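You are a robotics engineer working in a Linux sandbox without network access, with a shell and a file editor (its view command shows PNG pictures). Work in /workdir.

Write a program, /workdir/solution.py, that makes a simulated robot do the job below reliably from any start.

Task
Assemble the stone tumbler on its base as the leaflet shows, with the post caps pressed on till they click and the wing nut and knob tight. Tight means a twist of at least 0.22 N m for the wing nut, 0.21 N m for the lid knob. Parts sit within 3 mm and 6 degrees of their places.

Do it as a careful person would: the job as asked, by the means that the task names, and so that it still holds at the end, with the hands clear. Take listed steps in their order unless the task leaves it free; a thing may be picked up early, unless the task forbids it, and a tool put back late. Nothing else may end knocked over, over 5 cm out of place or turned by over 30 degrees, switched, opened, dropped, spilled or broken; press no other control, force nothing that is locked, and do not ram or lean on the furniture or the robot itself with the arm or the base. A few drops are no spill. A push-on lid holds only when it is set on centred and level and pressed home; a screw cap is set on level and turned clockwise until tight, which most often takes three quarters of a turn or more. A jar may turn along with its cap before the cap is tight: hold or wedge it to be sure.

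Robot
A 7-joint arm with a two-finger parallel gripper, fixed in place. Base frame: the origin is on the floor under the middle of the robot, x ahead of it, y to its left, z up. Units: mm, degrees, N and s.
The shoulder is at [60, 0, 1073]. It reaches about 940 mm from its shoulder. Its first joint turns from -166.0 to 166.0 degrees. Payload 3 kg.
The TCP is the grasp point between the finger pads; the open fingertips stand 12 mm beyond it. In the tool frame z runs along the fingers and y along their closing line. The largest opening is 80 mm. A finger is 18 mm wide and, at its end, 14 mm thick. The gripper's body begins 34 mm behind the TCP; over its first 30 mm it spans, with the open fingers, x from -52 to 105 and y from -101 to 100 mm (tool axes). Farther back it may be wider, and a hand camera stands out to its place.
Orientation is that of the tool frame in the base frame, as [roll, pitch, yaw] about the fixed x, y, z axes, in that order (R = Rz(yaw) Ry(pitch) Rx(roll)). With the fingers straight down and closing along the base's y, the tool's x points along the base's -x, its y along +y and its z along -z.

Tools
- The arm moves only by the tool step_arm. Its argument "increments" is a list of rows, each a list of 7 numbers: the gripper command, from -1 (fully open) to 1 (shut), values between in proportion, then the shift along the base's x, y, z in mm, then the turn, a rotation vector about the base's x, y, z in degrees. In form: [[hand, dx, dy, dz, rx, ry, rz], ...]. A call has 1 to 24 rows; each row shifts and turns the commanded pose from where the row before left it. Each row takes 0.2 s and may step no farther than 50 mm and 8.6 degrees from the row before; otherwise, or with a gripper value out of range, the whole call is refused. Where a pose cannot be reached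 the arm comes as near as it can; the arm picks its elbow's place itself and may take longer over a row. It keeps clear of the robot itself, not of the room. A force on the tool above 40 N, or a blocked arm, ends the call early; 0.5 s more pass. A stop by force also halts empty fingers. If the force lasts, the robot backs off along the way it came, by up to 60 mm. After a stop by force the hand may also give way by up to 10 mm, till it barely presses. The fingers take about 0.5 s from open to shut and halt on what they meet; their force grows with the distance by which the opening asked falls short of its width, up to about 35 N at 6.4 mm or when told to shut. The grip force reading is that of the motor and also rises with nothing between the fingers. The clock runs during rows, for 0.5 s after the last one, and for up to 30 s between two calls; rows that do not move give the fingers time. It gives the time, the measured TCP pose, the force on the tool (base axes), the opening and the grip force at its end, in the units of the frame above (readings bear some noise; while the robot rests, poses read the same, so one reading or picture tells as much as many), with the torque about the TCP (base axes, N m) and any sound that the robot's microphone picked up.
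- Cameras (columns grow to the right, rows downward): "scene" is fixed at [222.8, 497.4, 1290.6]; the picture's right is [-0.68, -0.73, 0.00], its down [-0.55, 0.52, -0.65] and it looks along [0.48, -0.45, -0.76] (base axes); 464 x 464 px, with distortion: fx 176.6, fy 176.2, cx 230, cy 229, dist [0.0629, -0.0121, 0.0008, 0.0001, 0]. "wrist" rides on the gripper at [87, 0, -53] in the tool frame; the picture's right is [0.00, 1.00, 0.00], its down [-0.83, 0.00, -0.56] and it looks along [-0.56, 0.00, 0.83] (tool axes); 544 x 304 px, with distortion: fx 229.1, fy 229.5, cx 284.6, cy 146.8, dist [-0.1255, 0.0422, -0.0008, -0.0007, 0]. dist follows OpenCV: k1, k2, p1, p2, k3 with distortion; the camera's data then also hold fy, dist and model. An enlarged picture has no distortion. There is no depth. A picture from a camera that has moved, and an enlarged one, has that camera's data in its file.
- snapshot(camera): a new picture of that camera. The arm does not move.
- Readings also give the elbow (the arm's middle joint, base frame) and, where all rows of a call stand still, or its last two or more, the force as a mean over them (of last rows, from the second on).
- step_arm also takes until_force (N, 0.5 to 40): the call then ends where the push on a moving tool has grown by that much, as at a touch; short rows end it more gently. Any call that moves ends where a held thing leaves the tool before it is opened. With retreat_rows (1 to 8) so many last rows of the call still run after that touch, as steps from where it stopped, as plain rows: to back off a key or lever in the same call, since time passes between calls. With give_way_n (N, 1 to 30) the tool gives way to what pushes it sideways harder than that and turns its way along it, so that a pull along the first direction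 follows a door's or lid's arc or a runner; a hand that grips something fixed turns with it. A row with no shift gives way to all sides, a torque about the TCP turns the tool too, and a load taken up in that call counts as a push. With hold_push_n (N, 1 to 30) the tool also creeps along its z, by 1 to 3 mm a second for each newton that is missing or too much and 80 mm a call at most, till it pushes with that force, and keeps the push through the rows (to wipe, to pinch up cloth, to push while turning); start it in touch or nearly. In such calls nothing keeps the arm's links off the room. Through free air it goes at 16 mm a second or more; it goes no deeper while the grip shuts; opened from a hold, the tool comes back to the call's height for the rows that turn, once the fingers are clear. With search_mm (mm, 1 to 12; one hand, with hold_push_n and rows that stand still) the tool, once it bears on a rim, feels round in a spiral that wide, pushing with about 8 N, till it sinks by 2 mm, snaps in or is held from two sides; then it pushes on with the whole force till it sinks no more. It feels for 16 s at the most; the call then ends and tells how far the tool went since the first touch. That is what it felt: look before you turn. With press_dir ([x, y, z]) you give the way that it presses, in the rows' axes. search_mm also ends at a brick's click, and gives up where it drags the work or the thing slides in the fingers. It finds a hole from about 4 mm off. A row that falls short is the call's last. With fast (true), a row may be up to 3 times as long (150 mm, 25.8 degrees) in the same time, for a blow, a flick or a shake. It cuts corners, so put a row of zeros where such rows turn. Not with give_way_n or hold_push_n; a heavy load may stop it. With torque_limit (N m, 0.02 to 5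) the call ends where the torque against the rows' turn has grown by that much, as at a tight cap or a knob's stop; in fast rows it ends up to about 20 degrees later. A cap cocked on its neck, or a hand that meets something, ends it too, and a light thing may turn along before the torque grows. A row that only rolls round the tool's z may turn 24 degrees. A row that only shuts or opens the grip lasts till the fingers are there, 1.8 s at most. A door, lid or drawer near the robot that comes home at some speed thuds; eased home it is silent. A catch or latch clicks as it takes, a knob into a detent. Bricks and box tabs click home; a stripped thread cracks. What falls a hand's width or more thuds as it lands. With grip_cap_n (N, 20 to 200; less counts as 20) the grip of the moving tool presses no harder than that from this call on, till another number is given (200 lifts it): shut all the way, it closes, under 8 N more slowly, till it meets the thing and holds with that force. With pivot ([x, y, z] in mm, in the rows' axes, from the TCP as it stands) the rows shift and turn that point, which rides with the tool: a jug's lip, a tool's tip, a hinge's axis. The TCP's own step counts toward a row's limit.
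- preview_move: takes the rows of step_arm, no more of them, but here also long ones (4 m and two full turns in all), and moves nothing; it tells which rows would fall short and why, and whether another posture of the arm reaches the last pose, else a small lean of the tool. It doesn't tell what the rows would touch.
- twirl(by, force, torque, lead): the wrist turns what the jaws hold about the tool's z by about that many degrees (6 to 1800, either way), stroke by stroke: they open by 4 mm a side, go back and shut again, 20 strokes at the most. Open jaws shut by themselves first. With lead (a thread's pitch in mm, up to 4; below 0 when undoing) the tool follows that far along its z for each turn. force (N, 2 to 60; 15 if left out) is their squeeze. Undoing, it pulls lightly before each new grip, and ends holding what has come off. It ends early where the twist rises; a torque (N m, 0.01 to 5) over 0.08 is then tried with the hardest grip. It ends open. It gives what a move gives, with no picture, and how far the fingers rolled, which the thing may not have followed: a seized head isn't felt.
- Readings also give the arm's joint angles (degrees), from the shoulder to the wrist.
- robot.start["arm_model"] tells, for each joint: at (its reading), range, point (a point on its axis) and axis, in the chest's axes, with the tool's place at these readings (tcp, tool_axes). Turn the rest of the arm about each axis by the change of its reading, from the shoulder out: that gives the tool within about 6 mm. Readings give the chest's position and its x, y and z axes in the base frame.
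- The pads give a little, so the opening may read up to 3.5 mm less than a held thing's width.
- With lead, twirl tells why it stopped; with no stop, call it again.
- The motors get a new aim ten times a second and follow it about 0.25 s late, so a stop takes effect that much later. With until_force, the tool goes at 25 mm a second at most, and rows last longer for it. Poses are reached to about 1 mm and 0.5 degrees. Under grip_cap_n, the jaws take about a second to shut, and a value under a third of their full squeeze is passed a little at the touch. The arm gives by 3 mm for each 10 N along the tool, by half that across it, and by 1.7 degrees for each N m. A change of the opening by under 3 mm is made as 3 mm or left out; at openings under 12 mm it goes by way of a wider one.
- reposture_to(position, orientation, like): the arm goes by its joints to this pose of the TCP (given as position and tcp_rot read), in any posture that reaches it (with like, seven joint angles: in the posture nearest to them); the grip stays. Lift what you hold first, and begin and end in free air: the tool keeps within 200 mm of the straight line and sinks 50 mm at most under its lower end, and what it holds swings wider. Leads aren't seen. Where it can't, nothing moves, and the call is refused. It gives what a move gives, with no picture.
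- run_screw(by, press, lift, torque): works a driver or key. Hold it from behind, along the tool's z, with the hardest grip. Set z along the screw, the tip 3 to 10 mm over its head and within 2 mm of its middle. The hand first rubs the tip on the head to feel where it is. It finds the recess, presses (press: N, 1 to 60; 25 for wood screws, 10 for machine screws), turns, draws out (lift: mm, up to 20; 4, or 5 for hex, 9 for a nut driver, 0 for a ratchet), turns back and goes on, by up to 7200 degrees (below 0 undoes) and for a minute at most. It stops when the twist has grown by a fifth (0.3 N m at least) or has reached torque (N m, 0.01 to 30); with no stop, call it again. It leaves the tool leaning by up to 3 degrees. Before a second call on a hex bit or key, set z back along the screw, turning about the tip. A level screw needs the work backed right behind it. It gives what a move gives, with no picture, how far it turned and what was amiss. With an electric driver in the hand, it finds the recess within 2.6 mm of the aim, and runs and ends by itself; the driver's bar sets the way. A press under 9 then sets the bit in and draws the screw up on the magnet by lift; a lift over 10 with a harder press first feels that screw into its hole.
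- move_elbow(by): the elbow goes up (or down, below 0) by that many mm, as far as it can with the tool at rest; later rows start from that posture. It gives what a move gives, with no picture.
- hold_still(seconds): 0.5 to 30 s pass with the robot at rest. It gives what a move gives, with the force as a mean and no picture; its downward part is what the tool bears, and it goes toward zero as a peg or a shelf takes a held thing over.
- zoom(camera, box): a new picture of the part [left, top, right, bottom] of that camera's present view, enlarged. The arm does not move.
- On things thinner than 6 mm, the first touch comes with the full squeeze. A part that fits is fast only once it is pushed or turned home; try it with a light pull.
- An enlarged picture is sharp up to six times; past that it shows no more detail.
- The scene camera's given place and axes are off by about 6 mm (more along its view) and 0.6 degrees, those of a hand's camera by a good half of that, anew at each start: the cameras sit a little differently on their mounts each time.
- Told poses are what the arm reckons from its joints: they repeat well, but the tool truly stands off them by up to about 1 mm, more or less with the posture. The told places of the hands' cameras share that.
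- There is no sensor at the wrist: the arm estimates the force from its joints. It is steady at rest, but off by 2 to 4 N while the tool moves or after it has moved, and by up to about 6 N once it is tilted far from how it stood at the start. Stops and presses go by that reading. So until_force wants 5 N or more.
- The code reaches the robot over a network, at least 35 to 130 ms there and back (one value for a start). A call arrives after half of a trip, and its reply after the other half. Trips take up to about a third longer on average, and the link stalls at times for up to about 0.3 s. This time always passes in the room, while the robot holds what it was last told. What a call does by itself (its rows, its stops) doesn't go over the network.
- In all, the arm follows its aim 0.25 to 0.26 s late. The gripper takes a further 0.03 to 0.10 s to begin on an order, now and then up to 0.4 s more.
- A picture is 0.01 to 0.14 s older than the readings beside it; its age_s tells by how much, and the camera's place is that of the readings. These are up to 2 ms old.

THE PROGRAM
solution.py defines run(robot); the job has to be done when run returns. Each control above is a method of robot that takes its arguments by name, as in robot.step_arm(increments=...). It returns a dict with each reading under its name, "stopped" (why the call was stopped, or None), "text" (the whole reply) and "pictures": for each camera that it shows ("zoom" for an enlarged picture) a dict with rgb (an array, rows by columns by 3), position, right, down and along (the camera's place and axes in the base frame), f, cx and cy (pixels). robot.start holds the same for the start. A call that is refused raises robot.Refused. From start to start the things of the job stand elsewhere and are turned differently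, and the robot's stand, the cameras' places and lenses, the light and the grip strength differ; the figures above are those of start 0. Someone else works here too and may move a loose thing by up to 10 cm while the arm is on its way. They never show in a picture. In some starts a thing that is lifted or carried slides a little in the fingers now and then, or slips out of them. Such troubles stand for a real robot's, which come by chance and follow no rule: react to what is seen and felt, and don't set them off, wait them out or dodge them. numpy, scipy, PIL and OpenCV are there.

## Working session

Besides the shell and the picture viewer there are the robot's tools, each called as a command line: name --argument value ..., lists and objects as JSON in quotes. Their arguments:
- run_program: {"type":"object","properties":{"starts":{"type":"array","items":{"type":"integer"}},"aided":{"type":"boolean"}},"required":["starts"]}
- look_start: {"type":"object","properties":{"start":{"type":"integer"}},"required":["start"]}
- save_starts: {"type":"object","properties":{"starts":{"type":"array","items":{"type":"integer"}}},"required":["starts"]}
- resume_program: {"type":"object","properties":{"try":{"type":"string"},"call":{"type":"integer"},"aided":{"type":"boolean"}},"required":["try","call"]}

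Start 0 reads:
t: 0.0
position: [402.7, -124.5, 1038.5]
tcp_rot: [180.0, -0.1, -180.0]
ft_force: [0.0, 0.0, 0.0]
moment: [0.0, 0.0, 0.0]
finger_gap: 80.0
gripper_force: 0.1
joint angles: [-18.8, -30.6, -1.1, 153.8, -0.7, 56.8, -19.4]
elbow: [-24.9, 27.2, 1387.0]
chest position: [0.2, -0.1, 1073.1]
chest axes: [[1.0, -0.0002, 0.0], [0.0002, 1.0, 0.0], [0.0, 0.0, 1.0]]
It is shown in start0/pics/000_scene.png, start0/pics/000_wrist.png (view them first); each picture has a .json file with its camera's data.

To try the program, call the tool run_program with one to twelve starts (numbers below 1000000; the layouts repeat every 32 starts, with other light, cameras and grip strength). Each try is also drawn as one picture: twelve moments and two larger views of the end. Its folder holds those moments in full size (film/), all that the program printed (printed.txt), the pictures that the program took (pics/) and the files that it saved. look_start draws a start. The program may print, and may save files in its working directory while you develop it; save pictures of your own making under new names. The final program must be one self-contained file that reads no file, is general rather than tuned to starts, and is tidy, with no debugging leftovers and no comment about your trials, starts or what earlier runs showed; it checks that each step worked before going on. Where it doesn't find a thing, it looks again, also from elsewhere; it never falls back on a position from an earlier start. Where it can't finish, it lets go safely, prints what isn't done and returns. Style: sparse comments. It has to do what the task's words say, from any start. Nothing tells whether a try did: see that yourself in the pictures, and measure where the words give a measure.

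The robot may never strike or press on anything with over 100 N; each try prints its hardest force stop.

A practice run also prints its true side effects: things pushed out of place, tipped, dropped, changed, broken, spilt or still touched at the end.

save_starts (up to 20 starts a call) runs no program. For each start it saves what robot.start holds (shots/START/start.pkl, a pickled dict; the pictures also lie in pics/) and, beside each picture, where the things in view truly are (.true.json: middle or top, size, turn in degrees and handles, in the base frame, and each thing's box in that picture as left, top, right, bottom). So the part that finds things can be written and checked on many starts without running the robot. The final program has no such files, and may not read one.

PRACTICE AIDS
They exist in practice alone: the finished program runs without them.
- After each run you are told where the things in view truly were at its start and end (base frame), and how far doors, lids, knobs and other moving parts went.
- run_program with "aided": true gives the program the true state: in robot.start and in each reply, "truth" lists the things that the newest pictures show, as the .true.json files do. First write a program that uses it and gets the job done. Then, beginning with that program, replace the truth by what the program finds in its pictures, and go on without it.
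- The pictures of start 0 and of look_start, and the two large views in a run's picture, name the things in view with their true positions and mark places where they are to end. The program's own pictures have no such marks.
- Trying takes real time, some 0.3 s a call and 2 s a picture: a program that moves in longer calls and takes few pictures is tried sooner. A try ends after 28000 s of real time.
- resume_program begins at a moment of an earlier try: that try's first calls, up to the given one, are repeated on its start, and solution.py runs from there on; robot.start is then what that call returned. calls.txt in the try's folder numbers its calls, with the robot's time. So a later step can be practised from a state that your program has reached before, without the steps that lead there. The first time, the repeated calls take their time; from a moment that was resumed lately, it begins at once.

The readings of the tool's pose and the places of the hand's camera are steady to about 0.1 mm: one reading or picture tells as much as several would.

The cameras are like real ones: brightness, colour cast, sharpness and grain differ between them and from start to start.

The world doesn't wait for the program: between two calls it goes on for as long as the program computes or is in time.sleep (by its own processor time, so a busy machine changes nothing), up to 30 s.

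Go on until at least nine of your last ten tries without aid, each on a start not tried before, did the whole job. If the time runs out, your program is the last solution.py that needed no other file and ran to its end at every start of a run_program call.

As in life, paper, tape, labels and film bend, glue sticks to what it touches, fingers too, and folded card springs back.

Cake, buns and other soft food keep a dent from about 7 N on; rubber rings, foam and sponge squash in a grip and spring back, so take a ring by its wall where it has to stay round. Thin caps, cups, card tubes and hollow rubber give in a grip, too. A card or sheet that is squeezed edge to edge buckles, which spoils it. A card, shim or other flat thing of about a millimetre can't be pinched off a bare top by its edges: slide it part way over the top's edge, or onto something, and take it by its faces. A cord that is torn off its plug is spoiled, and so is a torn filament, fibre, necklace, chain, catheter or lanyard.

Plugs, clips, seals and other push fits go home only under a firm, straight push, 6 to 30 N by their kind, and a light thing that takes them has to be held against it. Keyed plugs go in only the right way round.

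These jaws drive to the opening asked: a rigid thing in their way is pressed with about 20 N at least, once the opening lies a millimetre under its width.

```bash
cd /workdir; ls -laR . | head -60; cat start0/pics/*.json; nproc; free -g; python3 -c "import cv2, numpy, scipy, sys; print(cv2.__version__, numpy.__version__, scipy.__version__, sys.version)"
```

```text
.:
total 16
drwxr-xr-x  4 agent agent 4096 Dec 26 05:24 .
drwxr-xr-x 22 root  root  4096 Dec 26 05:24 ..
drwxr-xr-x  2 agent agent 4096 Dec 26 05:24 pics
drwxr-xr-x  3 agent agent 4096 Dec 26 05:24 start0

./pics:
total 8
drwxr-xr-x 2 agent agent 4096 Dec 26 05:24 .
drwxr-xr-x 4 agent agent 4096 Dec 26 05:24 ..

./start0:
total 12
drwxr-xr-x 3 agent agent 4096 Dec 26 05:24 .
drwxr-xr-x 4 agent agent 4096 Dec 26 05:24 ..
drwxr-xr-x 2 agent agent 4096 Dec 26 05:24 pics

./start0/pics:
total 528
drwxr-xr-x 2 agent agent   4096 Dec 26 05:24 .
drwxr-xr-x 3 agent agent   4096 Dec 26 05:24 ..
-rw-r--r-- 1 agent agent    275 Jan  1  1970 000_scene.json
-rw-r--r-- 1 agent agent 298139 Jan  1  1970 000_scene.png
-rw-r--r-- 1 agent agent    272 Jan  1  1970 000_wrist.json
-rw-r--r-- 1 agent agent 223303 Jan  1  1970 000_wrist.png
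{"position": [222.8, 497.4, 1290.6], "right": [-0.6814, -0.7319, 0.0], "down": [-0.5535, 0.5154, -0.6542], "along": [0.4788, -0.4458, -0.7563], "f": 176.6, "cx": 230.0, "cy": 229.0, "fy": 176.2, "dist": [0.0629, -0.0121, 0.0008, 0.0001, 0], "model": "radial", "age_s": 0.042}{"position": [315.8, -124.9, 1091.8], "right": [0.0003, 1.0, 0.0006], "down": [0.828, -0.0007, 0.5609], "along": [0.5609, 0.0002, -0.828], "f": 229.1, "cx": 284.6, "cy": 146.8, "fy": 229.5, "dist": [-0.1255, 0.0422, -0.0008, -0.0007, 0], "model": "radial", "age_s": 0.044}2
               total        used        free      shared  buff/cache   available
Mem:               3           0           3           0           0           3
Swap:              0           0           0
4.12.0 2.3.5 1.16.1 3.13.15 (main, Aug  5 2026, 12:25:43) [GCC 15.3.0]
```

View /workdir/start0/pics/000_scene.png

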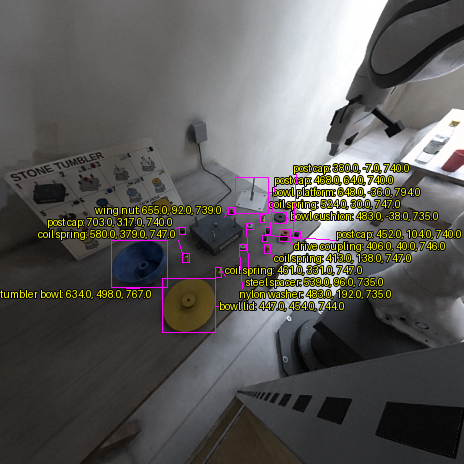

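View /workdir/start0/pics/000_wrist.png

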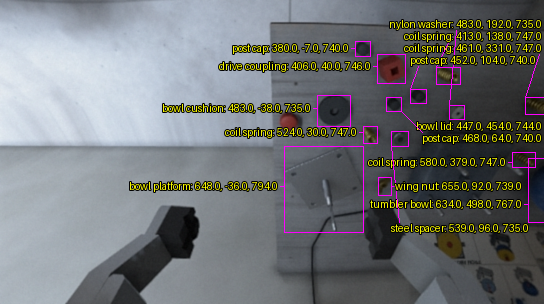

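save_starts --starts '[0,1,2,3,4,5,6,7,8,9,10,11,12,13,14,15]'

```text
shots/0: start.pkl, pics/000_scene.true.json, pics/000_wrist.true.json
shots/1: start.pkl, pics/000_scene.true.json, pics/000_wrist.true.json
shots/2: start.pkl, pics/000_scene.true.json, pics/000_wrist.true.json
shots/3: start.pkl, pics/000_scene.true.json, pics/000_wrist.true.json
shots/4: start.pkl, pics/000_scene.true.json, pics/000_wrist.true.json
shots/5: start.pkl, pics/000_scene.true.json, pics/000_wrist.true.json
shots/6: start.pkl, pics/000_scene.true.json, pics/000_wrist.true.json
shots/7: start.pkl, pics/000_scene.true.json, pics/000_wrist.true.json
shots/8: start.pkl, pics/000_scene.true.json, pics/000_wrist.true.json
shots/9: start.pkl, pics/000_scene.true.json, pics/000_wrist.true.json
shots/10: start.pkl, pics/000_scene.true.json, pics/000_wrist.true.json
shots/11: start.pkl, pics/000_scene.true.json, pics/000_wrist.true.json
shots/12: start.pkl, pics/000_scene.true.json, pics/000_wrist.true.json
shots/13: start.pkl, pics/000_scene.true.json, pics/000_wrist.true.json
shots/14: start.pkl, pics/000_scene.true.json, pics/000_wrist.true.json
shots/15: start.pkl, pics/000_scene.true.json, pics/000_wrist.true.json
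```

```bash
cd /workdir; cat > solution.py <<'EOF'
import numpy as np, pickle
from PIL import Image
def run(robot):
    s = robot.start
    print({k:(v if k not in('pictures',) else None) for k,v in s.items()})
    r = robot.zoom(camera='scene', box=[0,125,190,265])
    print(r['text'])
    print({k:(v if k!='rgb' else v.shape) for k,v in r['pictures']['zoom'].items()})
    r = robot.zoom(camera='scene', box=[160,170,310,290])
    r = robot.zoom(camera='scene', box=[100,230,230,340])
    r = robot.zoom(camera='wrist', box=[270,20,470,240])
    print({k:(v if k!='rgb' else v.shape) for k,v in r['pictures']['zoom'].items()})
EOF
```

```text
(no output)
```

run_program --starts '[0]' --aided true

```text
start 0: the program ran to its end; ended at 0 s after 4 calls; force stops 0; side effects: none; picture: runs/002_start0/film.png
truly, at the start (base frame, mm): drive coupling middle [406.0, 40.0, 746.0], turned -154.0 degrees; coil spring middle [524.0, 30.0, 747.0], turned 138.0 degrees; coil spring middle [461.0, 331.0, 747.0], turned 34.0 degrees; coil spring middle [580.0, 379.0, 747.0], turned -102.0 degrees; coil spring middle [413.0, 138.0, 747.0], turned -177.0 degrees; bowl platform middle [648.0, -36.0, 794.0], turned 118.0 degrees; bowl cushion middle [483.0, -38.0, 735.0], turned -90.0 degrees; tumbler bowl middle [634.0, 498.0, 767.0], turned 92.0 degrees; steel spacer middle [539.0, 96.0, 735.0], turned 68.0 degrees; bowl lid middle [447.0, 454.0, 744.0], turned -94.0 degrees; nylon washer middle [483.0, 192.0, 735.0], turned 141.0 degrees; post cap middle [703.0, 317.0, 740.0], turned -6.0 degrees; post cap middle [468.0, 64.0, 740.0], turned -159.0 degrees; post cap middle [452.0, 104.0, 740.0], turned 83.0 degrees; post cap middle [380.0, -7.0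, 740.0], turned 79.0 degrees; wing nut middle [655.0, 92.0, 739.0], turned -16.0 degrees
truly, at the end (base frame, mm): drive coupling middle [406.0, 40.0, 746.0], turned -154.0 degrees; coil spring middle [524.0, 30.0, 747.0], turned 138.0 degrees; coil spring middle [461.0, 331.0, 747.0], turned 34.0 degrees; coil spring middle [580.0, 379.0, 747.0], turned -102.0 degrees; coil spring middle [413.0, 138.0, 747.0], turned -177.0 degrees; bowl platform middle [648.0, -36.0, 794.0], turned 118.0 degrees; bowl cushion middle [483.0, -38.0, 735.0], turned -90.0 degrees; tumbler bowl middle [634.0, 498.0, 767.0], turned 92.0 degrees; steel spacer middle [539.0, 96.0, 735.0], turned 68.0 degrees; bowl lid middle [447.0, 454.0, 744.0], turned -94.0 degrees; nylon washer middle [483.0, 192.0, 735.0], turned 141.0 degrees; post cap middle [703.0, 317.0, 740.0], turned -6.0 degrees; post cap middle [468.0, 64.0, 740.0], turned -159.0 degrees; post cap middle [452.0, 104.0, 740.0], turned 83.0 degrees; post cap middle [380.0, -7.0, 740.0], turned 79.0 degrees; wing nut middle [655.0, 92.0, 739.0], turned -16.0 degrees
'size': [148.0, 148.0, 75.0], 'yaw': 92.0, 'tilt': 0, 'foot_top_z': [730.0, 805.0]}, {'name': 'steel spacer', 'centre': [539.0, 96.0, 735.0], 'size': [28.0, 28.0, 10.0], 'yaw': 68.0, 'tilt': 0, 'foot_top_z': [730.0, 740.0]}, {'name': 'bowl lid', 'centre': [447.0, 454.0, 744.0], 'size': [150.0, 150.0, 28.0], 'yaw': -94.0, 'tilt': 0, 'foot_top_z': [730.0, 758.0]}, {'name': 'nylon washer', 'centre': [483.0, 192.0, 735.0], 'size': [24.0, 24.0, 10.0], 'yaw': 141.0, 'tilt': 0, 'foot_top_z': [730.0, 740.0]}, {'name': 'post cap', 'centre': [703.0, 317.0, 740.0], 'size': [18.0, 18.0, 20.0], 'yaw': -6.0, 'tilt': 0, 'foot_top_z': [730.0, 750.0]}, {'name': 'post cap', 'centre':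 [468.0, 64.0, 740.0], 'size': [18.0, 18.0, 20.0], 'yaw': -159.0, 'tilt': 0, 'foot_top_z': [730.0, 750.0]}, {'name': 'post cap', 'centre': [452.0, 104.0, 740.0], 'size': [18.0, 18.0, 20.0], 'yaw': 83.0, 'tilt': 0, 'foot_top_z': [730.0, 750.0]}, {'name': 'post cap', 'centre': [380.0, -7.0, 740.0], 'size': [18.0, 18.0, 20.0], 'yaw': 79.0, 'tilt': 0, 'foot_top_z': [730.0, 750.0]}, {'name': 'wing nut', 'centre': [655.0, 92.0, 739.0], 'size': [44.0, 19.0, 19.0], 'yaw': -16.0, 'tilt': 0, 'foot_top_z': [730.0, 749.0]}], 'pictures': None, 'arm_model': {'at': [-18.77, -30.56, -1.13, 153.79, -0.74, 56.84, -19.38], 'range': [[-164.0, 164.0], [-99.0, 99.0], [-164.0, 164.0], [6.0, 174.0], [-164.0, 164.0], [-33.0, 179.0], [-209.0, 119.0]], 'point': [[60.0, 0.0, 0.0], [60.0, 0.0, 0.0], [-92.1, 51.7, 272.1], [-25.4, 27.3, 314.1], [320.0, -95.1, 172.6], [320.0, -95.1, 172.6], [402.8, -124.3, 65.5]], 'axis': [[0.0, 0.0, 1.0], [0.3218, 0.9468, 0.0], [-0.4813, 0.1636, 0.8611], [0.3378, 0.9412, 0.01], [0.7891, -0.2774, -0.5481], [0.3311, 0.9436, -0.0008], [-0.0015, -0.0003, -1.0]], 'slides': [False, False, False, False, False, False, False], 'tcp': [402.7, -124.3, -34.5], 'tool_axes': [[-1.0, -0.0007, 0.0015], [-0.0007, 1.0, -0.0003], [-0.0015, -0.0003, -1.0]]}}
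2.63 times; it has an f, cx and cy of its own
{'position': array([ 222.8,  497.4, 1290.6]), 'right': array([-0.6814, -0.7319,  0.    ]), 'down': array([-0.5535,  0.5154, -0.6542]), 'along': array([ 0.4788, -0.4458, -0.7563]), 'f': 464.6, 'cx': 566.9, 'cy': 319.1, 'age_s': 0.026, 'rgb': (464, 464, 3)}
{'position': array([ 315.8, -124.9, 1091.8]), 'right': array([9.e-04, 1.e+00, 9.e-04]), 'down': array([ 0.828 , -0.0013,  0.5608]), 'along': array([ 5.608e-01,  2.000e-04, -8.280e-01]), 'f': 292.6, 'cx': 151.5, 'cy': 177.0, 'age_s': 0.021, 'rgb': (307, 544, 3)}
```

```bash
cd /workdir; ls -R runs | head -50; cat runs/002_start0/printed.txt | head -c 3000; cat runs/002_start0/calls.txt; cat shots/0/pics/000_scene.true.json
```

```text
runs:
002_start0

runs/002_start0:
calls.txt
film
film.png
pics
printed.txt
solution.py

runs/002_start0/film:
00_0s.png
01_0s.png
02_0s.png
03_0s.png
04_0s.png
05_0s.png
06_0s.png
07_0s.png
08_0s.png
09_0s.png
10_0s.png
11_0s.png

runs/002_start0/pics:
000_scene.json
000_scene.png
000_wrist.json
000_wrist.png
001_zoom.json
001_zoom.png
002_zoom.json
002_zoom.png
003_zoom.json
003_zoom.png
004_zoom.json
004_zoom.png
{'stopped': None, 'text': 't: 0.0\nposition: [402.7, -124.5, 1038.5]\ntcp_rot: [180.0, -0.1, -180.0]\nft_force: [0.0, 0.0, 0.0]\nmoment: [0.0, 0.0, 0.0]\nfinger_gap: 80.0\ngripper_force: 0.1\njoint angles: [-18.8, -30.6, -1.1, 153.8, -0.7, 56.8, -19.4]\nelbow: [-24.9, 27.2, 1387.0]\nchest position: [0.2, -0.1, 1073.1]\nchest axes: [[1.0, -0.0002, 0.0], [0.0002, 1.0, 0.0], [0.0, 0.0, 1.0]]', 't': 0.0, 'position': [402.7, -124.5, 1038.5], 'tcp_rot': [180.0, -0.1, -180.0], 'ft_force': [0.0, 0.0, 0.0], 'moment': [0.0, 0.0, 0.0], 'finger_gap': 80.0, 'gripper_force': 0.1, 'joint angles': [-18.8, -30.6, -1.1, 153.8, -0.7, 56.8, -19.4], 'elbow':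 [-24.9, 27.2, 1387.0], 'chest position': [0.2, -0.1, 1073.1], 'chest axes': [[1.0, -0.0002, 0.0], [0.0002, 1.0, 0.0], [0.0, 0.0, 1.0]], 'truth': [{'name': 'drive coupling', 'centre': [406.0, 40.0, 746.0], 'size': [28.0, 28.0, 33.0], 'yaw': -154.0, 'tilt': 0, 'foot_top_z': [730.0, 763.0]}, {'name': 'coil spring', 'centre': [524.0, 30.0, 747.0], 'size': [19.0, 19.0, 34.0], 'yaw': 138.0, 'tilt': 0, 'foot_top_z': [730.0, 764.0]}, {'name': 'coil spring', 'centre': [461.0, 331.0, 747.0], 'size': [19.0, 19.0, 34.0], 'yaw': 34.0, 'tilt': 0, 'foot_top_z': [730.0, 764.0]}, {'name': 'coil spring', 'centre': [580.0, 379.0, 747.0], 'size': [19.0, 19.0, 34.0], 'yaw': -102.0, 'tilt': 0, 'foot_top_z': [730.0, 764.0]}, {'name': 'coil spring', 'centre': [413.0, 138.0, 747.0], 'size': [19.0, 19.0, 34.0], 'yaw': -177.0, 'tilt': 0, 'foot_top_z': [730.0, 764.0]}, {'name': 'bowl platform', 'centre': [648.0, -36.0, 794.0], 'size': [132.0, 132.0, 129.0], 'yaw': 118.0, 'tilt': 0, 'foot_top_z': [730.0, 859.0]}, {'name': 'bowl cushion', 'centre': [483.0, -38.0, 735.0], 'size': [54.0, 54.0, 10.0], 'yaw': -90.0, 'tilt': 0, 'foot_top_z': [730.0, 740.0]}, {'name': 'tumbler bowl', 'centre': [634.0, 498.0, 767.0], 'size': [148.0, 148.0, 75.0], 'yaw': 92.0, 'tilt': 0, 'foot_top_z': [730.0, 805.0]}, {'name': 'steel spacer', 'centre': [539.0, 96.0, 735.0], 'size': [28.0, 28.0, 10.0], 'yaw': 68.0, 'tilt': 0, 'foot_top_z': [730.0, 740.0]}, {'name': 'bowl lid', 'centre': [447.0, 454.0, 744.0], 'size': [150.0, 150.0, 28.0], 'yaw': -94.0, 'tilt': 0, 'foot_top_z': [730.0, 758.0]}, {'name': 'nylon washer', 'centre': [483.0, 192.0, 735.0], 'size': [24.0, 24.0, 10.0], 'yaw': 141.0, 'tilt': 0, 'foot_top_z': [730.0, 740.0]}, {'name': 'post cap', 'centre': [703.0, 317.0, 740.0], 'size': [18.0, 18.0, 20.0], 'yaw': -6.0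, 'tilt': 0, 'foot_top_z': [730.0, 750.0]}, {'name': 'post cap', 'centre': [468.0, 64.0, 740.0], 'size': [18.0, 18.0, 20.0], 'yaw': -159.0, 'tilt': 0, 'foot_top_z': [730.0, 750.0]}, {'name': 'post cap', 'centre': [452.0, 104.0, 740.0], 'size': [18.0, 18.0, 20.0], 'yaw': 83.0, 'tilt': 0, 'foot_top_z': [730.0, 750.0]}, {'name': 'post cap', 'centre': [380.0, -7.0, 740.0], 'size': [18.0, 18.0, 20.0], 'yaw': 79.0, 'tilt': 0, 'foot_top_z': [730.0, 750.0]}, {'name': 'wing nut', 'centre': [655.0, 92.0, 739.0], 'size': [44.0, 19.0, 19.0], 'yaw': -16.0, 'til1 0.1 s zoom
2 0.1 s zoom
3 0.2 s zoom
4 0.2 s zoom
{"time_s": 0.0, "things": [{"name": "drive coupling", "centre": [406.0, 40.0, 746.0], "size": [28.0, 28.0, 33.0], "yaw": -154.0, "tilt": 0, "foot_top_z": [730.0, 763.0], "box": [279, 229, 290, 241]}, {"name": "coil spring", "centre": [524.0, 30.0, 747.0], "size": [19.0, 19.0, 34.0], "yaw": 138.0, "tilt": 0, "foot_top_z": [730.0, 764.0], "box": [260, 214, 265, 222]}, {"name": "coil spring", "centre": [461.0, 331.0, 747.0], "size": [19.0, 19.0, 34.0], "yaw": 34.0, "tilt": 0, "foot_top_z": [730.0, 764.0], "box": [215, 267, 221, 277]}, {"name": "coil spring", "centre": [580.0, 379.0, 747.0], "size": [19.0, 19.0, 34.0], "yaw": -102.0, "tilt": 0, "foot_top_z": [730.0, 764.0], "box": [182, 253, 189, 262]}, {"name": "coil spring", "centre": [413.0, 138.0, 747.0], "size": [19.0, 19.0, 34.0], "yaw": -177.0, "tilt": 0, "foot_top_z": [730.0, 764.0], "box": [264, 244, 270, 253]}, {"name": "bowl platform", "centre": [648.0, -36.0, 794.0], "size": [132.0, 132.0, 129.0], "yaw": 118.0, "tilt": 0, "foot_top_z": [730.0, 859.0], "box": [235, 177, 268, 213]}, {"name": "bowl cushion", "centre": [483.0, -38.0, 735.0], "size": [54.0, 54.0, 10.0], "yaw": -90.0, "tilt": 0, "foot_top_z": [730.0, 740.0],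 "box": [273, 212, 286, 223]}, {"name": "tumbler bowl", "centre": [634.0, 498.0, 767.0], "size": [148.0, 148.0, 75.0], "yaw": 92.0, "tilt": 0, "foot_top_z": [730.0, 805.0], "box": [111, 240, 167, 287]}, {"name": "steel spacer", "centre": [539.0, 96.0, 735.0], "size": [28.0, 28.0, 10.0], "yaw": 68.0, "tilt": 0, "foot_top_z": [730.0, 740.0], "box": [246, 223, 253, 229]}, {"name": "bowl lid", "centre": [447.0, 454.0, 744.0], "size": [150.0, 150.0, 28.0], "yaw": -94.0, "tilt": 0, "foot_top_z": [730.0, 758.0], "box": [162, 278, 215, 332]}, {"name": "nylon washer", "centre": [483.0, 192.0, 735.0], "size": [24.0, 24.0, 10.0], "yaw": 141.0, "tilt": 0, "foot_top_z": [730.0, 740.0], "box": [239, 244, 246, 250]}, {"name": "post cap", "centre": [703.0, 317.0, 740.0], "size": [18.0, 18.0, 20.0], "yaw": -6.0, "tilt": 0, "foot_top_z": [730.0, 750.0], "box": [179, 227, 185, 234]}, {"name": "post cap", "centre": [468.0, 64.0, 740.0], "size": [18.0, 18.0, 20.0], "yaw": -159.0, "tilt": 0, "foot_top_z": [730.0, 750.0], "box": [265, 227, 270, 234]}, {"name": "post cap", "centre": [452.0, 104.0, 740.0], "size": [18.0, 18.0, 20.0], "yaw": 83.0, "tilt": 0, "foot_top_z": [730.0, 750.0], "box": [262, 235, 267, 241]}, {"name": "post cap", "centre": [380.0, -7.0, 740.0], "size": [18.0, 18.0, 20.0], "yaw": 79.0, "tilt": 0, "foot_top_z": [730.0, 750.0], "box": [293, 231, 300, 238]}, {"name": "wing nut", "centre": [655.0, 92.0, 739.0], "size": [44.0, 19.0, 19.0], "yaw": -16.0, "tilt": 0, "foot_top_z": [730.0, 749.0], "box": [228, 207, 234, 214]}]}
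```

View /workdir/runs/002_start0/film.png

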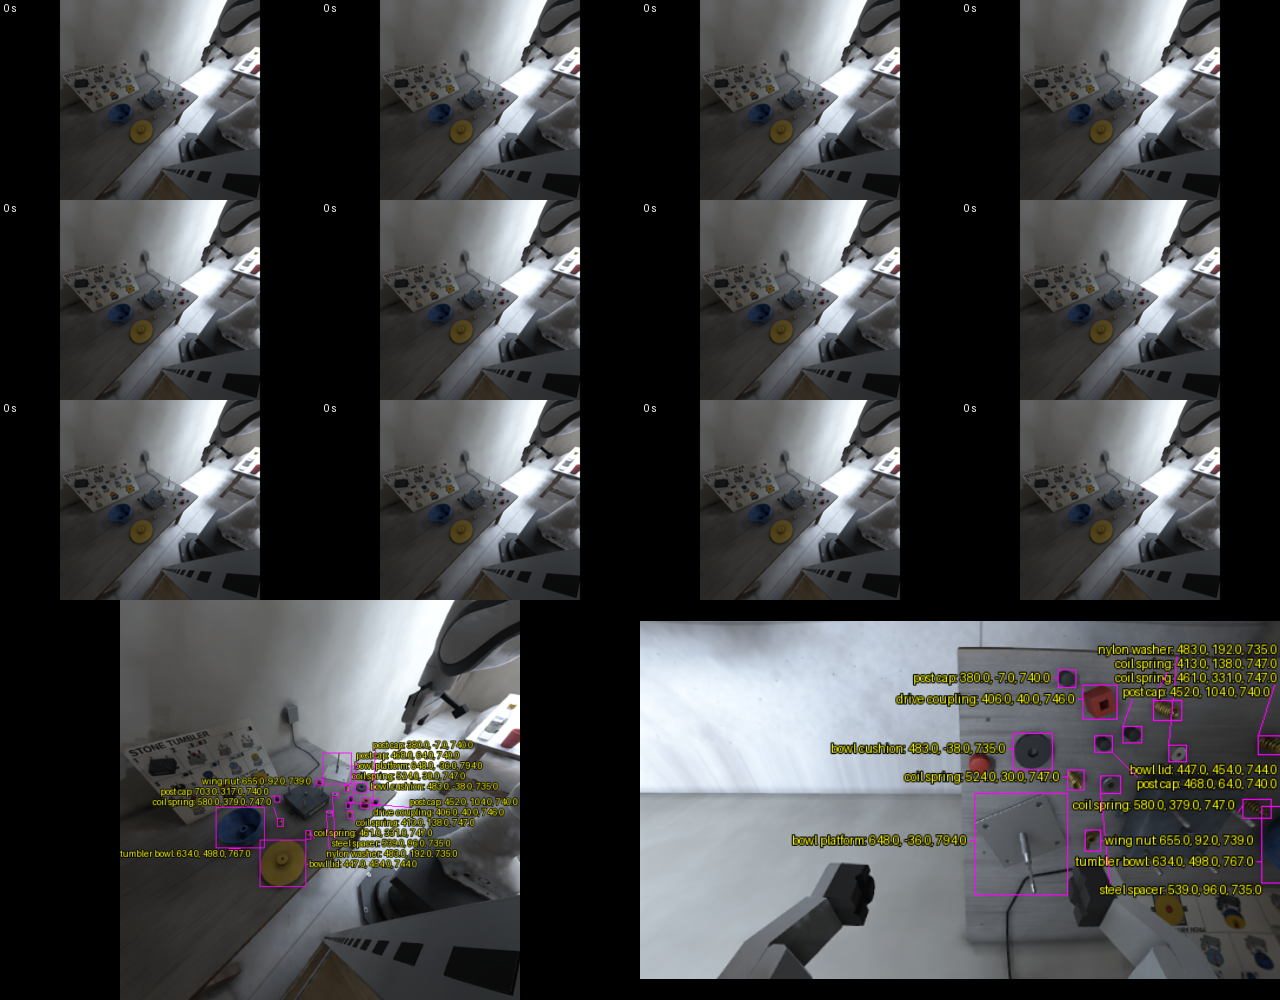

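```bash
cd /workdir; python3 -c "
from PIL import Image
import numpy as np
ims=[Image.open(f'runs/002_start0/pics/00{i}_zoom.png').convert('RGB') for i in (1,2,3,4)]
W=Image.new('RGB',(1856,1856))
for k,im in enumerate(ims):
    a=np.asarray(im).astype(float)/255
    a=(a/np.percentile(a,99.5)).clip(0,1)**0.7
    im=Image.fromarray((a*255).astype('uint8')).resize((928,int(928*im.height/im.width)),Image.LANCZOS)
    W.paste(im,((k%2)*928,(k//2)*928))
W.save('v.png')"
```

```text
(no output)
```

View /workdir/v.png

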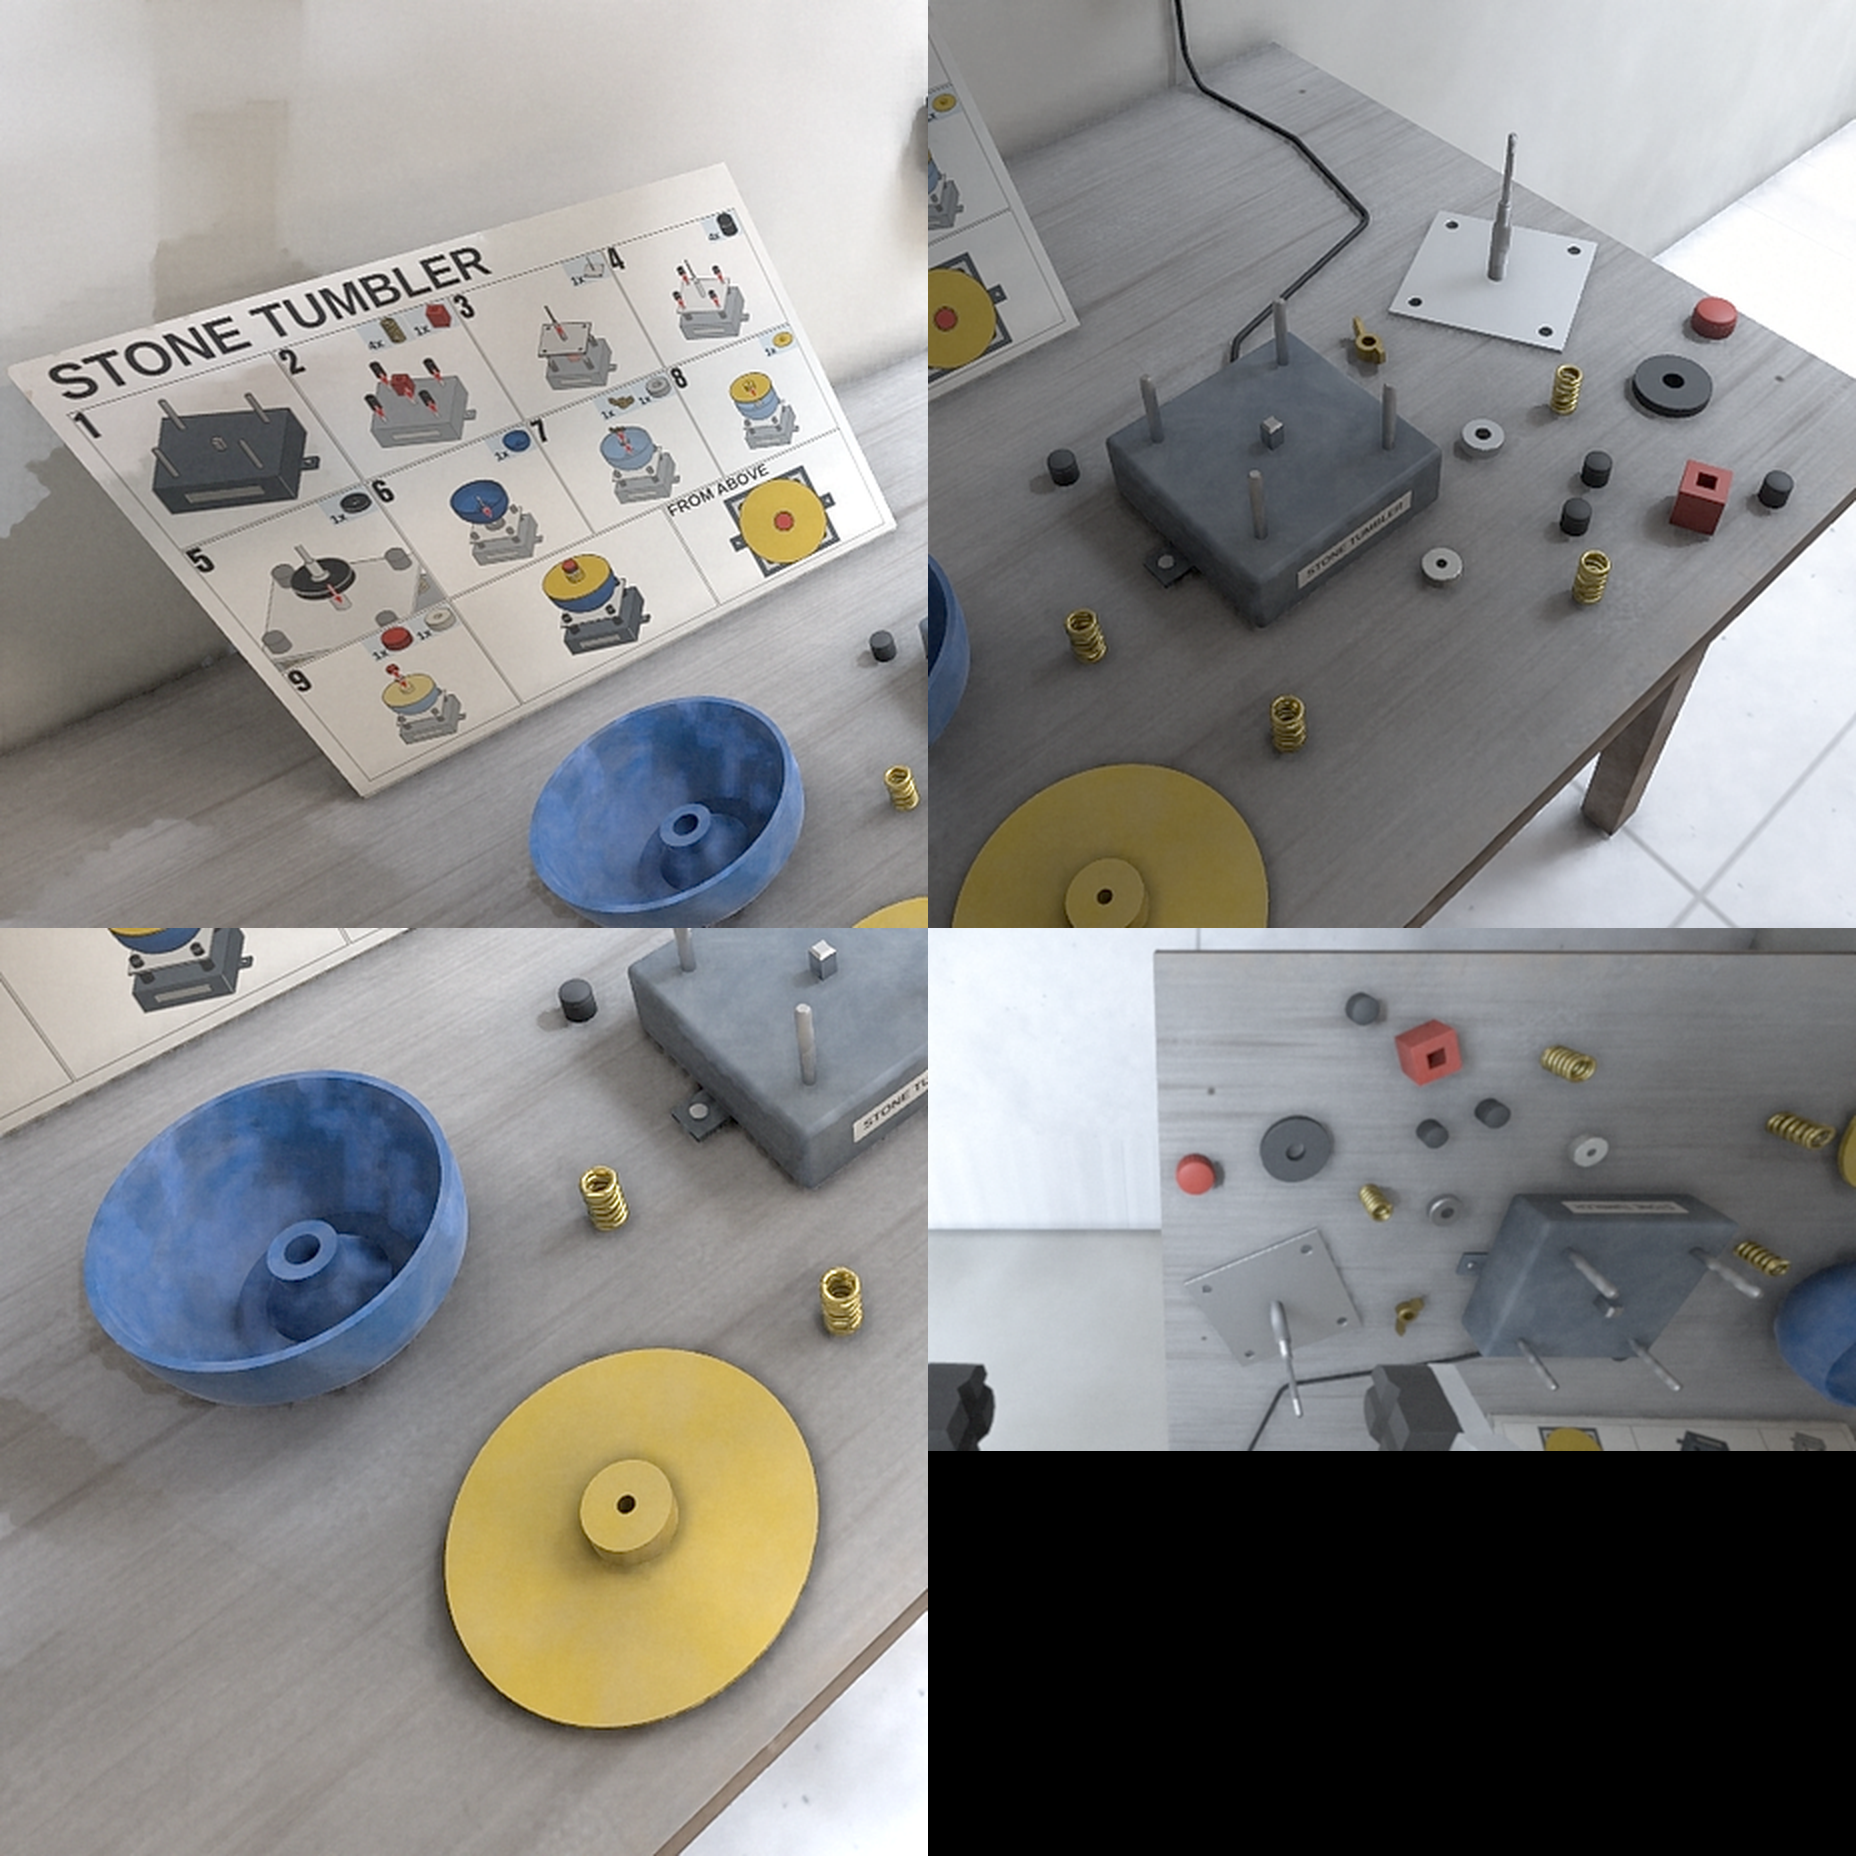

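```bash
cd /workdir; cat > ov.py <<'EOF'
import pickle, numpy as np, sys
from PIL import Image, ImageDraw
ids=[int(a) for a in sys.argv[1:]]
W=Image.new('RGB',(464*4,(464+260)*((len(ids)+3)//4)))
for k,i in enumerate(ids):
    s=pickle.load(open(f'shots/{i}/start.pkl','rb'))
    im=Image.fromarray(s['pictures']['scene']['rgb']); ImageDraw.Draw(im).text((5,5),str(i),fill=(255,0,0))
    W.paste(im,((k%4)*464,(k//4)*724))
    W.paste(Image.fromarray(s['pictures']['wrist']['rgb']).resize((464,260)),((k%4)*464,(k//4)*724+464))
W.save('v.png')
EOF
python3 ov.py 0 1 2 3 4 5 6 7; cp v.png v1.png; python3 ov.py 8 9 10 11 12 13 14 15
python3 - <<'EOF'
import pickle, json
for i in range(16):
    s=pickle.load(open(f'/workdir/shots/{i}/start.pkl','rb'))
    t=json.load(open(f'/workdir/shots/{i}/pics/000_scene.true.json'))['things']
    t2=json.load(open(f'/workdir/shots/{i}/pics/000_wrist.true.json'))['things']
    c=s['pictures']['scene'];w=s['pictures']['wrist']
    print(i,s['position'],s['tcp_rot'],s['chest position'],c['position'],round(c['f']),c['rgb'].shape,w['position'],w['f'],w['rgb'].shape)
    d={}
    for x in t+t2: d[(x['name'],tuple(x['centre']))]=x
    seen=set()
    print('    ',len(d),'; '.join(f"{x['name']} {[int(v) for v in x['size']]}" for x in d.values() if not (x['name'] in seen or seen.add(x['name']))), 'z0',min(x['foot_top_z'][0] for x in d.values()))
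EOF
```

```text
0 [402.7, -124.5, 1038.5] [180.0, -0.1, -180.0] [0.2, -0.1, 1073.1] [ 222.8  497.4 1290.6] 177 (464, 464, 3) [ 315.8 -124.9 1091.8] 229.1 (304, 544, 3)
     16 drive coupling [28, 28, 33]; coil spring [19, 19, 34]; bowl platform [132, 132, 129]; bowl cushion [54, 54, 10]; tumbler bowl [148, 148, 75]; steel spacer [28, 28, 10]; bowl lid [150, 150, 28]; nylon washer [24, 24, 10]; post cap [18, 18, 20]; wing nut [44, 19, 19] z0 730.0
1 [423.4, 223.3, 1022.6] [-180.0, 0.0, -180.0] [0.1, 0.1, 1073.1] [ 223.8 -497.  1448.7] 182 (464, 464, 3) [ 336.6  223.9 1075.5] 229.1 (304, 544, 3)
     16 drive coupling [28, 28, 33]; coil spring [19, 19, 34]; bowl platform [132, 132, 129]; bowl cushion [54, 54, 10]; tumbler bowl [148, 148, 75]; steel spacer [28, 28, 10]; bowl lid [150, 150, 28]; nylon washer [24, 24, 10]; post cap [18, 18, 20]; wing nut [44, 19, 19] z0 730.0
2 [439.6, 205.8, 1046.9] [180.0, 0.0, -180.0] [-0.1, -0.1, 1073.0] [ 221.4  498.3 1449.6] 209 (464, 464, 3) [ 353.3  205.3 1100.3] 229.1 (304, 544, 3)
     16 drive coupling [28, 28, 33]; coil spring [19, 19, 34]; bowl platform [132, 132, 129]; bowl cushion [54, 54, 10]; tumbler bowl [148, 148, 75]; steel spacer [28, 28, 10]; bowl lid [150, 150, 28]; nylon washer [24, 24, 10]; post cap [18, 18, 20]; wing nut [44, 19, 19] z0 730.0
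3 [395.0, 162.4, 1031.8] [-180.0, 0.0, 180.0] [0.0, 0.2, 1073.0] [ 401.3 -646.5 1450.5] 226 (464, 464, 3) [ 309.1  162.7 1085. ] 229.1 (304, 544, 3)
     16 drive coupling [28, 28, 33]; coil spring [19, 19, 34]; bowl platform [132, 132, 129]; bowl cushion [54, 54, 10]; tumbler bowl [148, 148, 75]; steel spacer [28, 28, 10]; bowl lid [150, 150, 28]; nylon washer [24, 24, 10]; post cap [18, 18, 20]; wing nut [44, 19, 19] z0 730.0
4 [382.7, -98.4, 1100.9] [179.9, 0.0, -179.9] [-0.0, 0.1, 1073.1] [ 221.9  497.  1450.3] 197 (464, 464, 3) [ 295.5  -99.2 1154.1] 229.1 (304, 544, 3)
     16 drive coupling [28, 28, 33]; coil spring [19, 19, 34]; bowl platform [132, 132, 129]; bowl cushion [54, 54, 10]; tumbler bowl [148, 148, 75]; steel spacer [28, 28, 10]; bowl lid [150, 150, 28]; nylon washer [24, 24, 10]; post cap [18, 18, 20]; wing nut [44, 19, 19] z0 730.0
5 [453.1, 33.0, 1060.3] [180.0, 0.0, -180.0] [0.1, 0.2, 1073.0] [ 401.5  498.6 1289.5] 151 (464, 464, 3) [ 367.    33.6 1113.5] 229.1 (304, 544, 3)
     16 drive coupling [28, 28, 33]; coil spring [19, 19, 34]; bowl platform [132, 132, 129]; bowl cushion [54, 54, 10]; tumbler bowl [148, 148, 75]; steel spacer [28, 28, 10]; bowl lid [150, 150, 28]; nylon washer [24, 24, 10]; post cap [18, 18, 20]; wing nut [44, 19, 19] z0 730.0
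6 [102.6, 397.5, 1095.2] [-180.0, 0.0, 180.0] [-0.0, 0.1, 1072.9] [ 398.8  647.2 1450. ] 180 (464, 464, 3) [  15.9  396.9 1148.7] 229.1 (304, 544, 3)
     16 drive coupling [28, 28, 33]; coil spring [19, 19, 34]; bowl platform [132, 132, 129]; bowl cushion [54, 54, 10]; tumbler bowl [148, 148, 75]; steel spacer [28, 28, 10]; bowl lid [150, 150, 28]; nylon washer [24, 24, 10]; post cap [18, 18, 20]; wing nut [44, 19, 19] z0 730.0
7 [379.4, 143.9, 1081.7] [-179.9, 0.1, 180.0] [0.1, 0.0, 1072.9] [ 221.   497.9 1449.6] 187 (464, 464, 3) [ 292.1  144.  1134.9] 229.1 (304, 544, 3)
     16 drive coupling [28, 28, 33]; coil spring [19, 19, 34]; bowl platform [132, 132, 129]; bowl cushion [54, 54, 10]; tumbler bowl [148, 148, 75]; steel spacer [28, 28, 10]; bowl lid [150, 150, 28]; nylon washer [24, 24, 10]; post cap [18, 18, 20]; wing nut [44, 19, 19] z0 730.0
8 [386.2, 96.6, 1104.5] [-180.0, 0.0, 180.0] [-0.1, 0.0, 1072.9] [ 401.4  647.4 1449.9] 164 (464, 464, 3) [ 299.    96.8 1157.8] 229.1 (304, 544, 3)
     16 drive coupling [28, 28, 33]; coil spring [19, 19, 34]; bowl platform [132, 132, 129]; bowl cushion [54, 54, 10]; tumbler bowl [148, 148, 75]; steel spacer [28, 28, 10]; bowl lid [150, 150, 28]; nylon washer [24, 24, 10]; post cap [18, 18, 20]; wing nut [44, 19, 19] z0 730.0
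9 [417.4, 330.8, 1056.6] [180.0, 0.0, -179.9] [0.3, 0.2, 1073.0] [  52.9  650.3 1289.9] 151 (464, 464, 3) [ 331.5  330.5 1110.1] 229.1 (304, 544, 3)
     16 drive coupling [28, 28, 33]; coil spring [19, 19, 34]; bowl platform [132, 132, 129]; bowl cushion [54, 54, 10]; tumbler bowl [148, 148, 75]; steel spacer [28, 28, 10]; bowl lid [150, 150, 28]; nylon washer [24, 24, 10]; post cap [18, 18, 20]; wing nut [44, 19, 19] z0 730.0
10 [492.8, 185.9, 1075.6] [-180.0, -0.1, 179.9] [0.1, 0.2, 1073.1] [ 400.9  498.1 1449.5] 200 (464, 464, 3) [ 405.6  186.1 1128.9] 229.1 (304, 544, 3)
     16 drive coupling [28, 28, 33]; coil spring [19, 19, 34]; bowl platform [132, 132, 129]; bowl cushion [54, 54, 10]; tumbler bowl [148, 148, 75]; steel spacer [28, 28, 10]; bowl lid [150, 150, 28]; nylon washer [24, 24, 10]; post cap [18, 18, 20]; wing nut [44, 19, 19] z0 730.0
11 [396.6, 57.2, 1089.7] [180.0, 0.0, 180.0] [0.0, -0.2, 1073.0] [ 401.3 -646.  1450.9] 231 (464, 464, 3) [ 309.9   56.5 1143.1] 229.1 (304, 544, 3)
     16 drive coupling [28, 28, 33]; coil spring [19, 19, 34]; bowl platform [132, 132, 129]; bowl cushion [54, 54, 10]; tumbler bowl [148, 148, 75]; steel spacer [28, 28, 10]; bowl lid [150, 150, 28]; nylon washer [24, 24, 10]; post cap [18, 18, 20]; wing nut [44, 19, 19]; lid knob [32, 32, 18] z0 730.0
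12 [229.3, 439.4, 1026.1] [179.9, 0.0, -179.9] [0.1, 0.1, 1073.0] [ 398.1  650.1 1449.5] 176 (464, 464, 3) [ 142.4  438.9 1079.4] 229.1 (304, 544, 3)
     16 drive coupling [28, 28, 33]; coil spring [19, 19, 34]; bowl platform [132, 132, 129]; bowl cushion [54, 54, 10]; tumbler bowl [148, 148, 75]; steel spacer [28, 28, 10]; bowl lid [150, 150, 28]; nylon washer [24, 24, 10]; post cap [18, 18, 20]; wing nut [44, 19, 19] z0 730.0
13 [454.3, -158.3, 1064.8] [-179.9, 0.1, -180.0] [0.1, -0.0, 1073.0] [ 222.9 -646.8 1291.1] 172 (464, 464, 3) [ 367.4 -158.7 1118. ] 229.1 (304, 544, 3)
     16 drive coupling [28, 28, 33]; coil spring [19, 19, 34]; bowl platform [132, 132, 129]; bowl cushion [54, 54, 10]; tumbler bowl [148, 148, 75]; steel spacer [28, 28, 10]; bowl lid [150, 150, 28]; nylon washer [24, 24, 10]; post cap [18, 18, 20]; wing nut [44, 19, 19] z0 730.0
14 [367.9, 236.2, 1114.4] [179.9, 0.1, 180.0] [-0.0, 0.1, 1073.1] [ 220.6  497.7 1449.6] 168 (464, 464, 3) [ 281.1  235.6 1167.6] 229.1 (304, 544, 3)
     16 drive coupling [28, 28, 33]; coil spring [19, 19, 34]; bowl platform [132, 132, 129]; bowl cushion [54, 54, 10]; tumbler bowl [148, 148, 75]; steel spacer [28, 28, 10]; bowl lid [150, 150, 28]; nylon washer [24, 24, 10]; post cap [18, 18, 20]; wing nut [44, 19, 19] z0 730.0
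15 [499.5, -119.7, 1029.3] [-179.9, 0.1, -179.9] [0.1, 0.1, 1073.2] [ 402.6  497.7 1450.3] 167 (464, 464, 3) [ 412.7 -119.3 1082.1] 229.1 (304, 544, 3)
     16 drive coupling [28, 28, 33]; coil spring [19, 19, 34]; bowl platform [132, 132, 129]; bowl cushion [54, 54, 10]; tumbler bowl [148, 148, 75]; steel spacer [28, 28, 10]; bowl lid [150, 150, 28]; nylon washer [24, 24, 10]; post cap [18, 18, 20]; wing nut [44, 19, 19] z0 730.0
```

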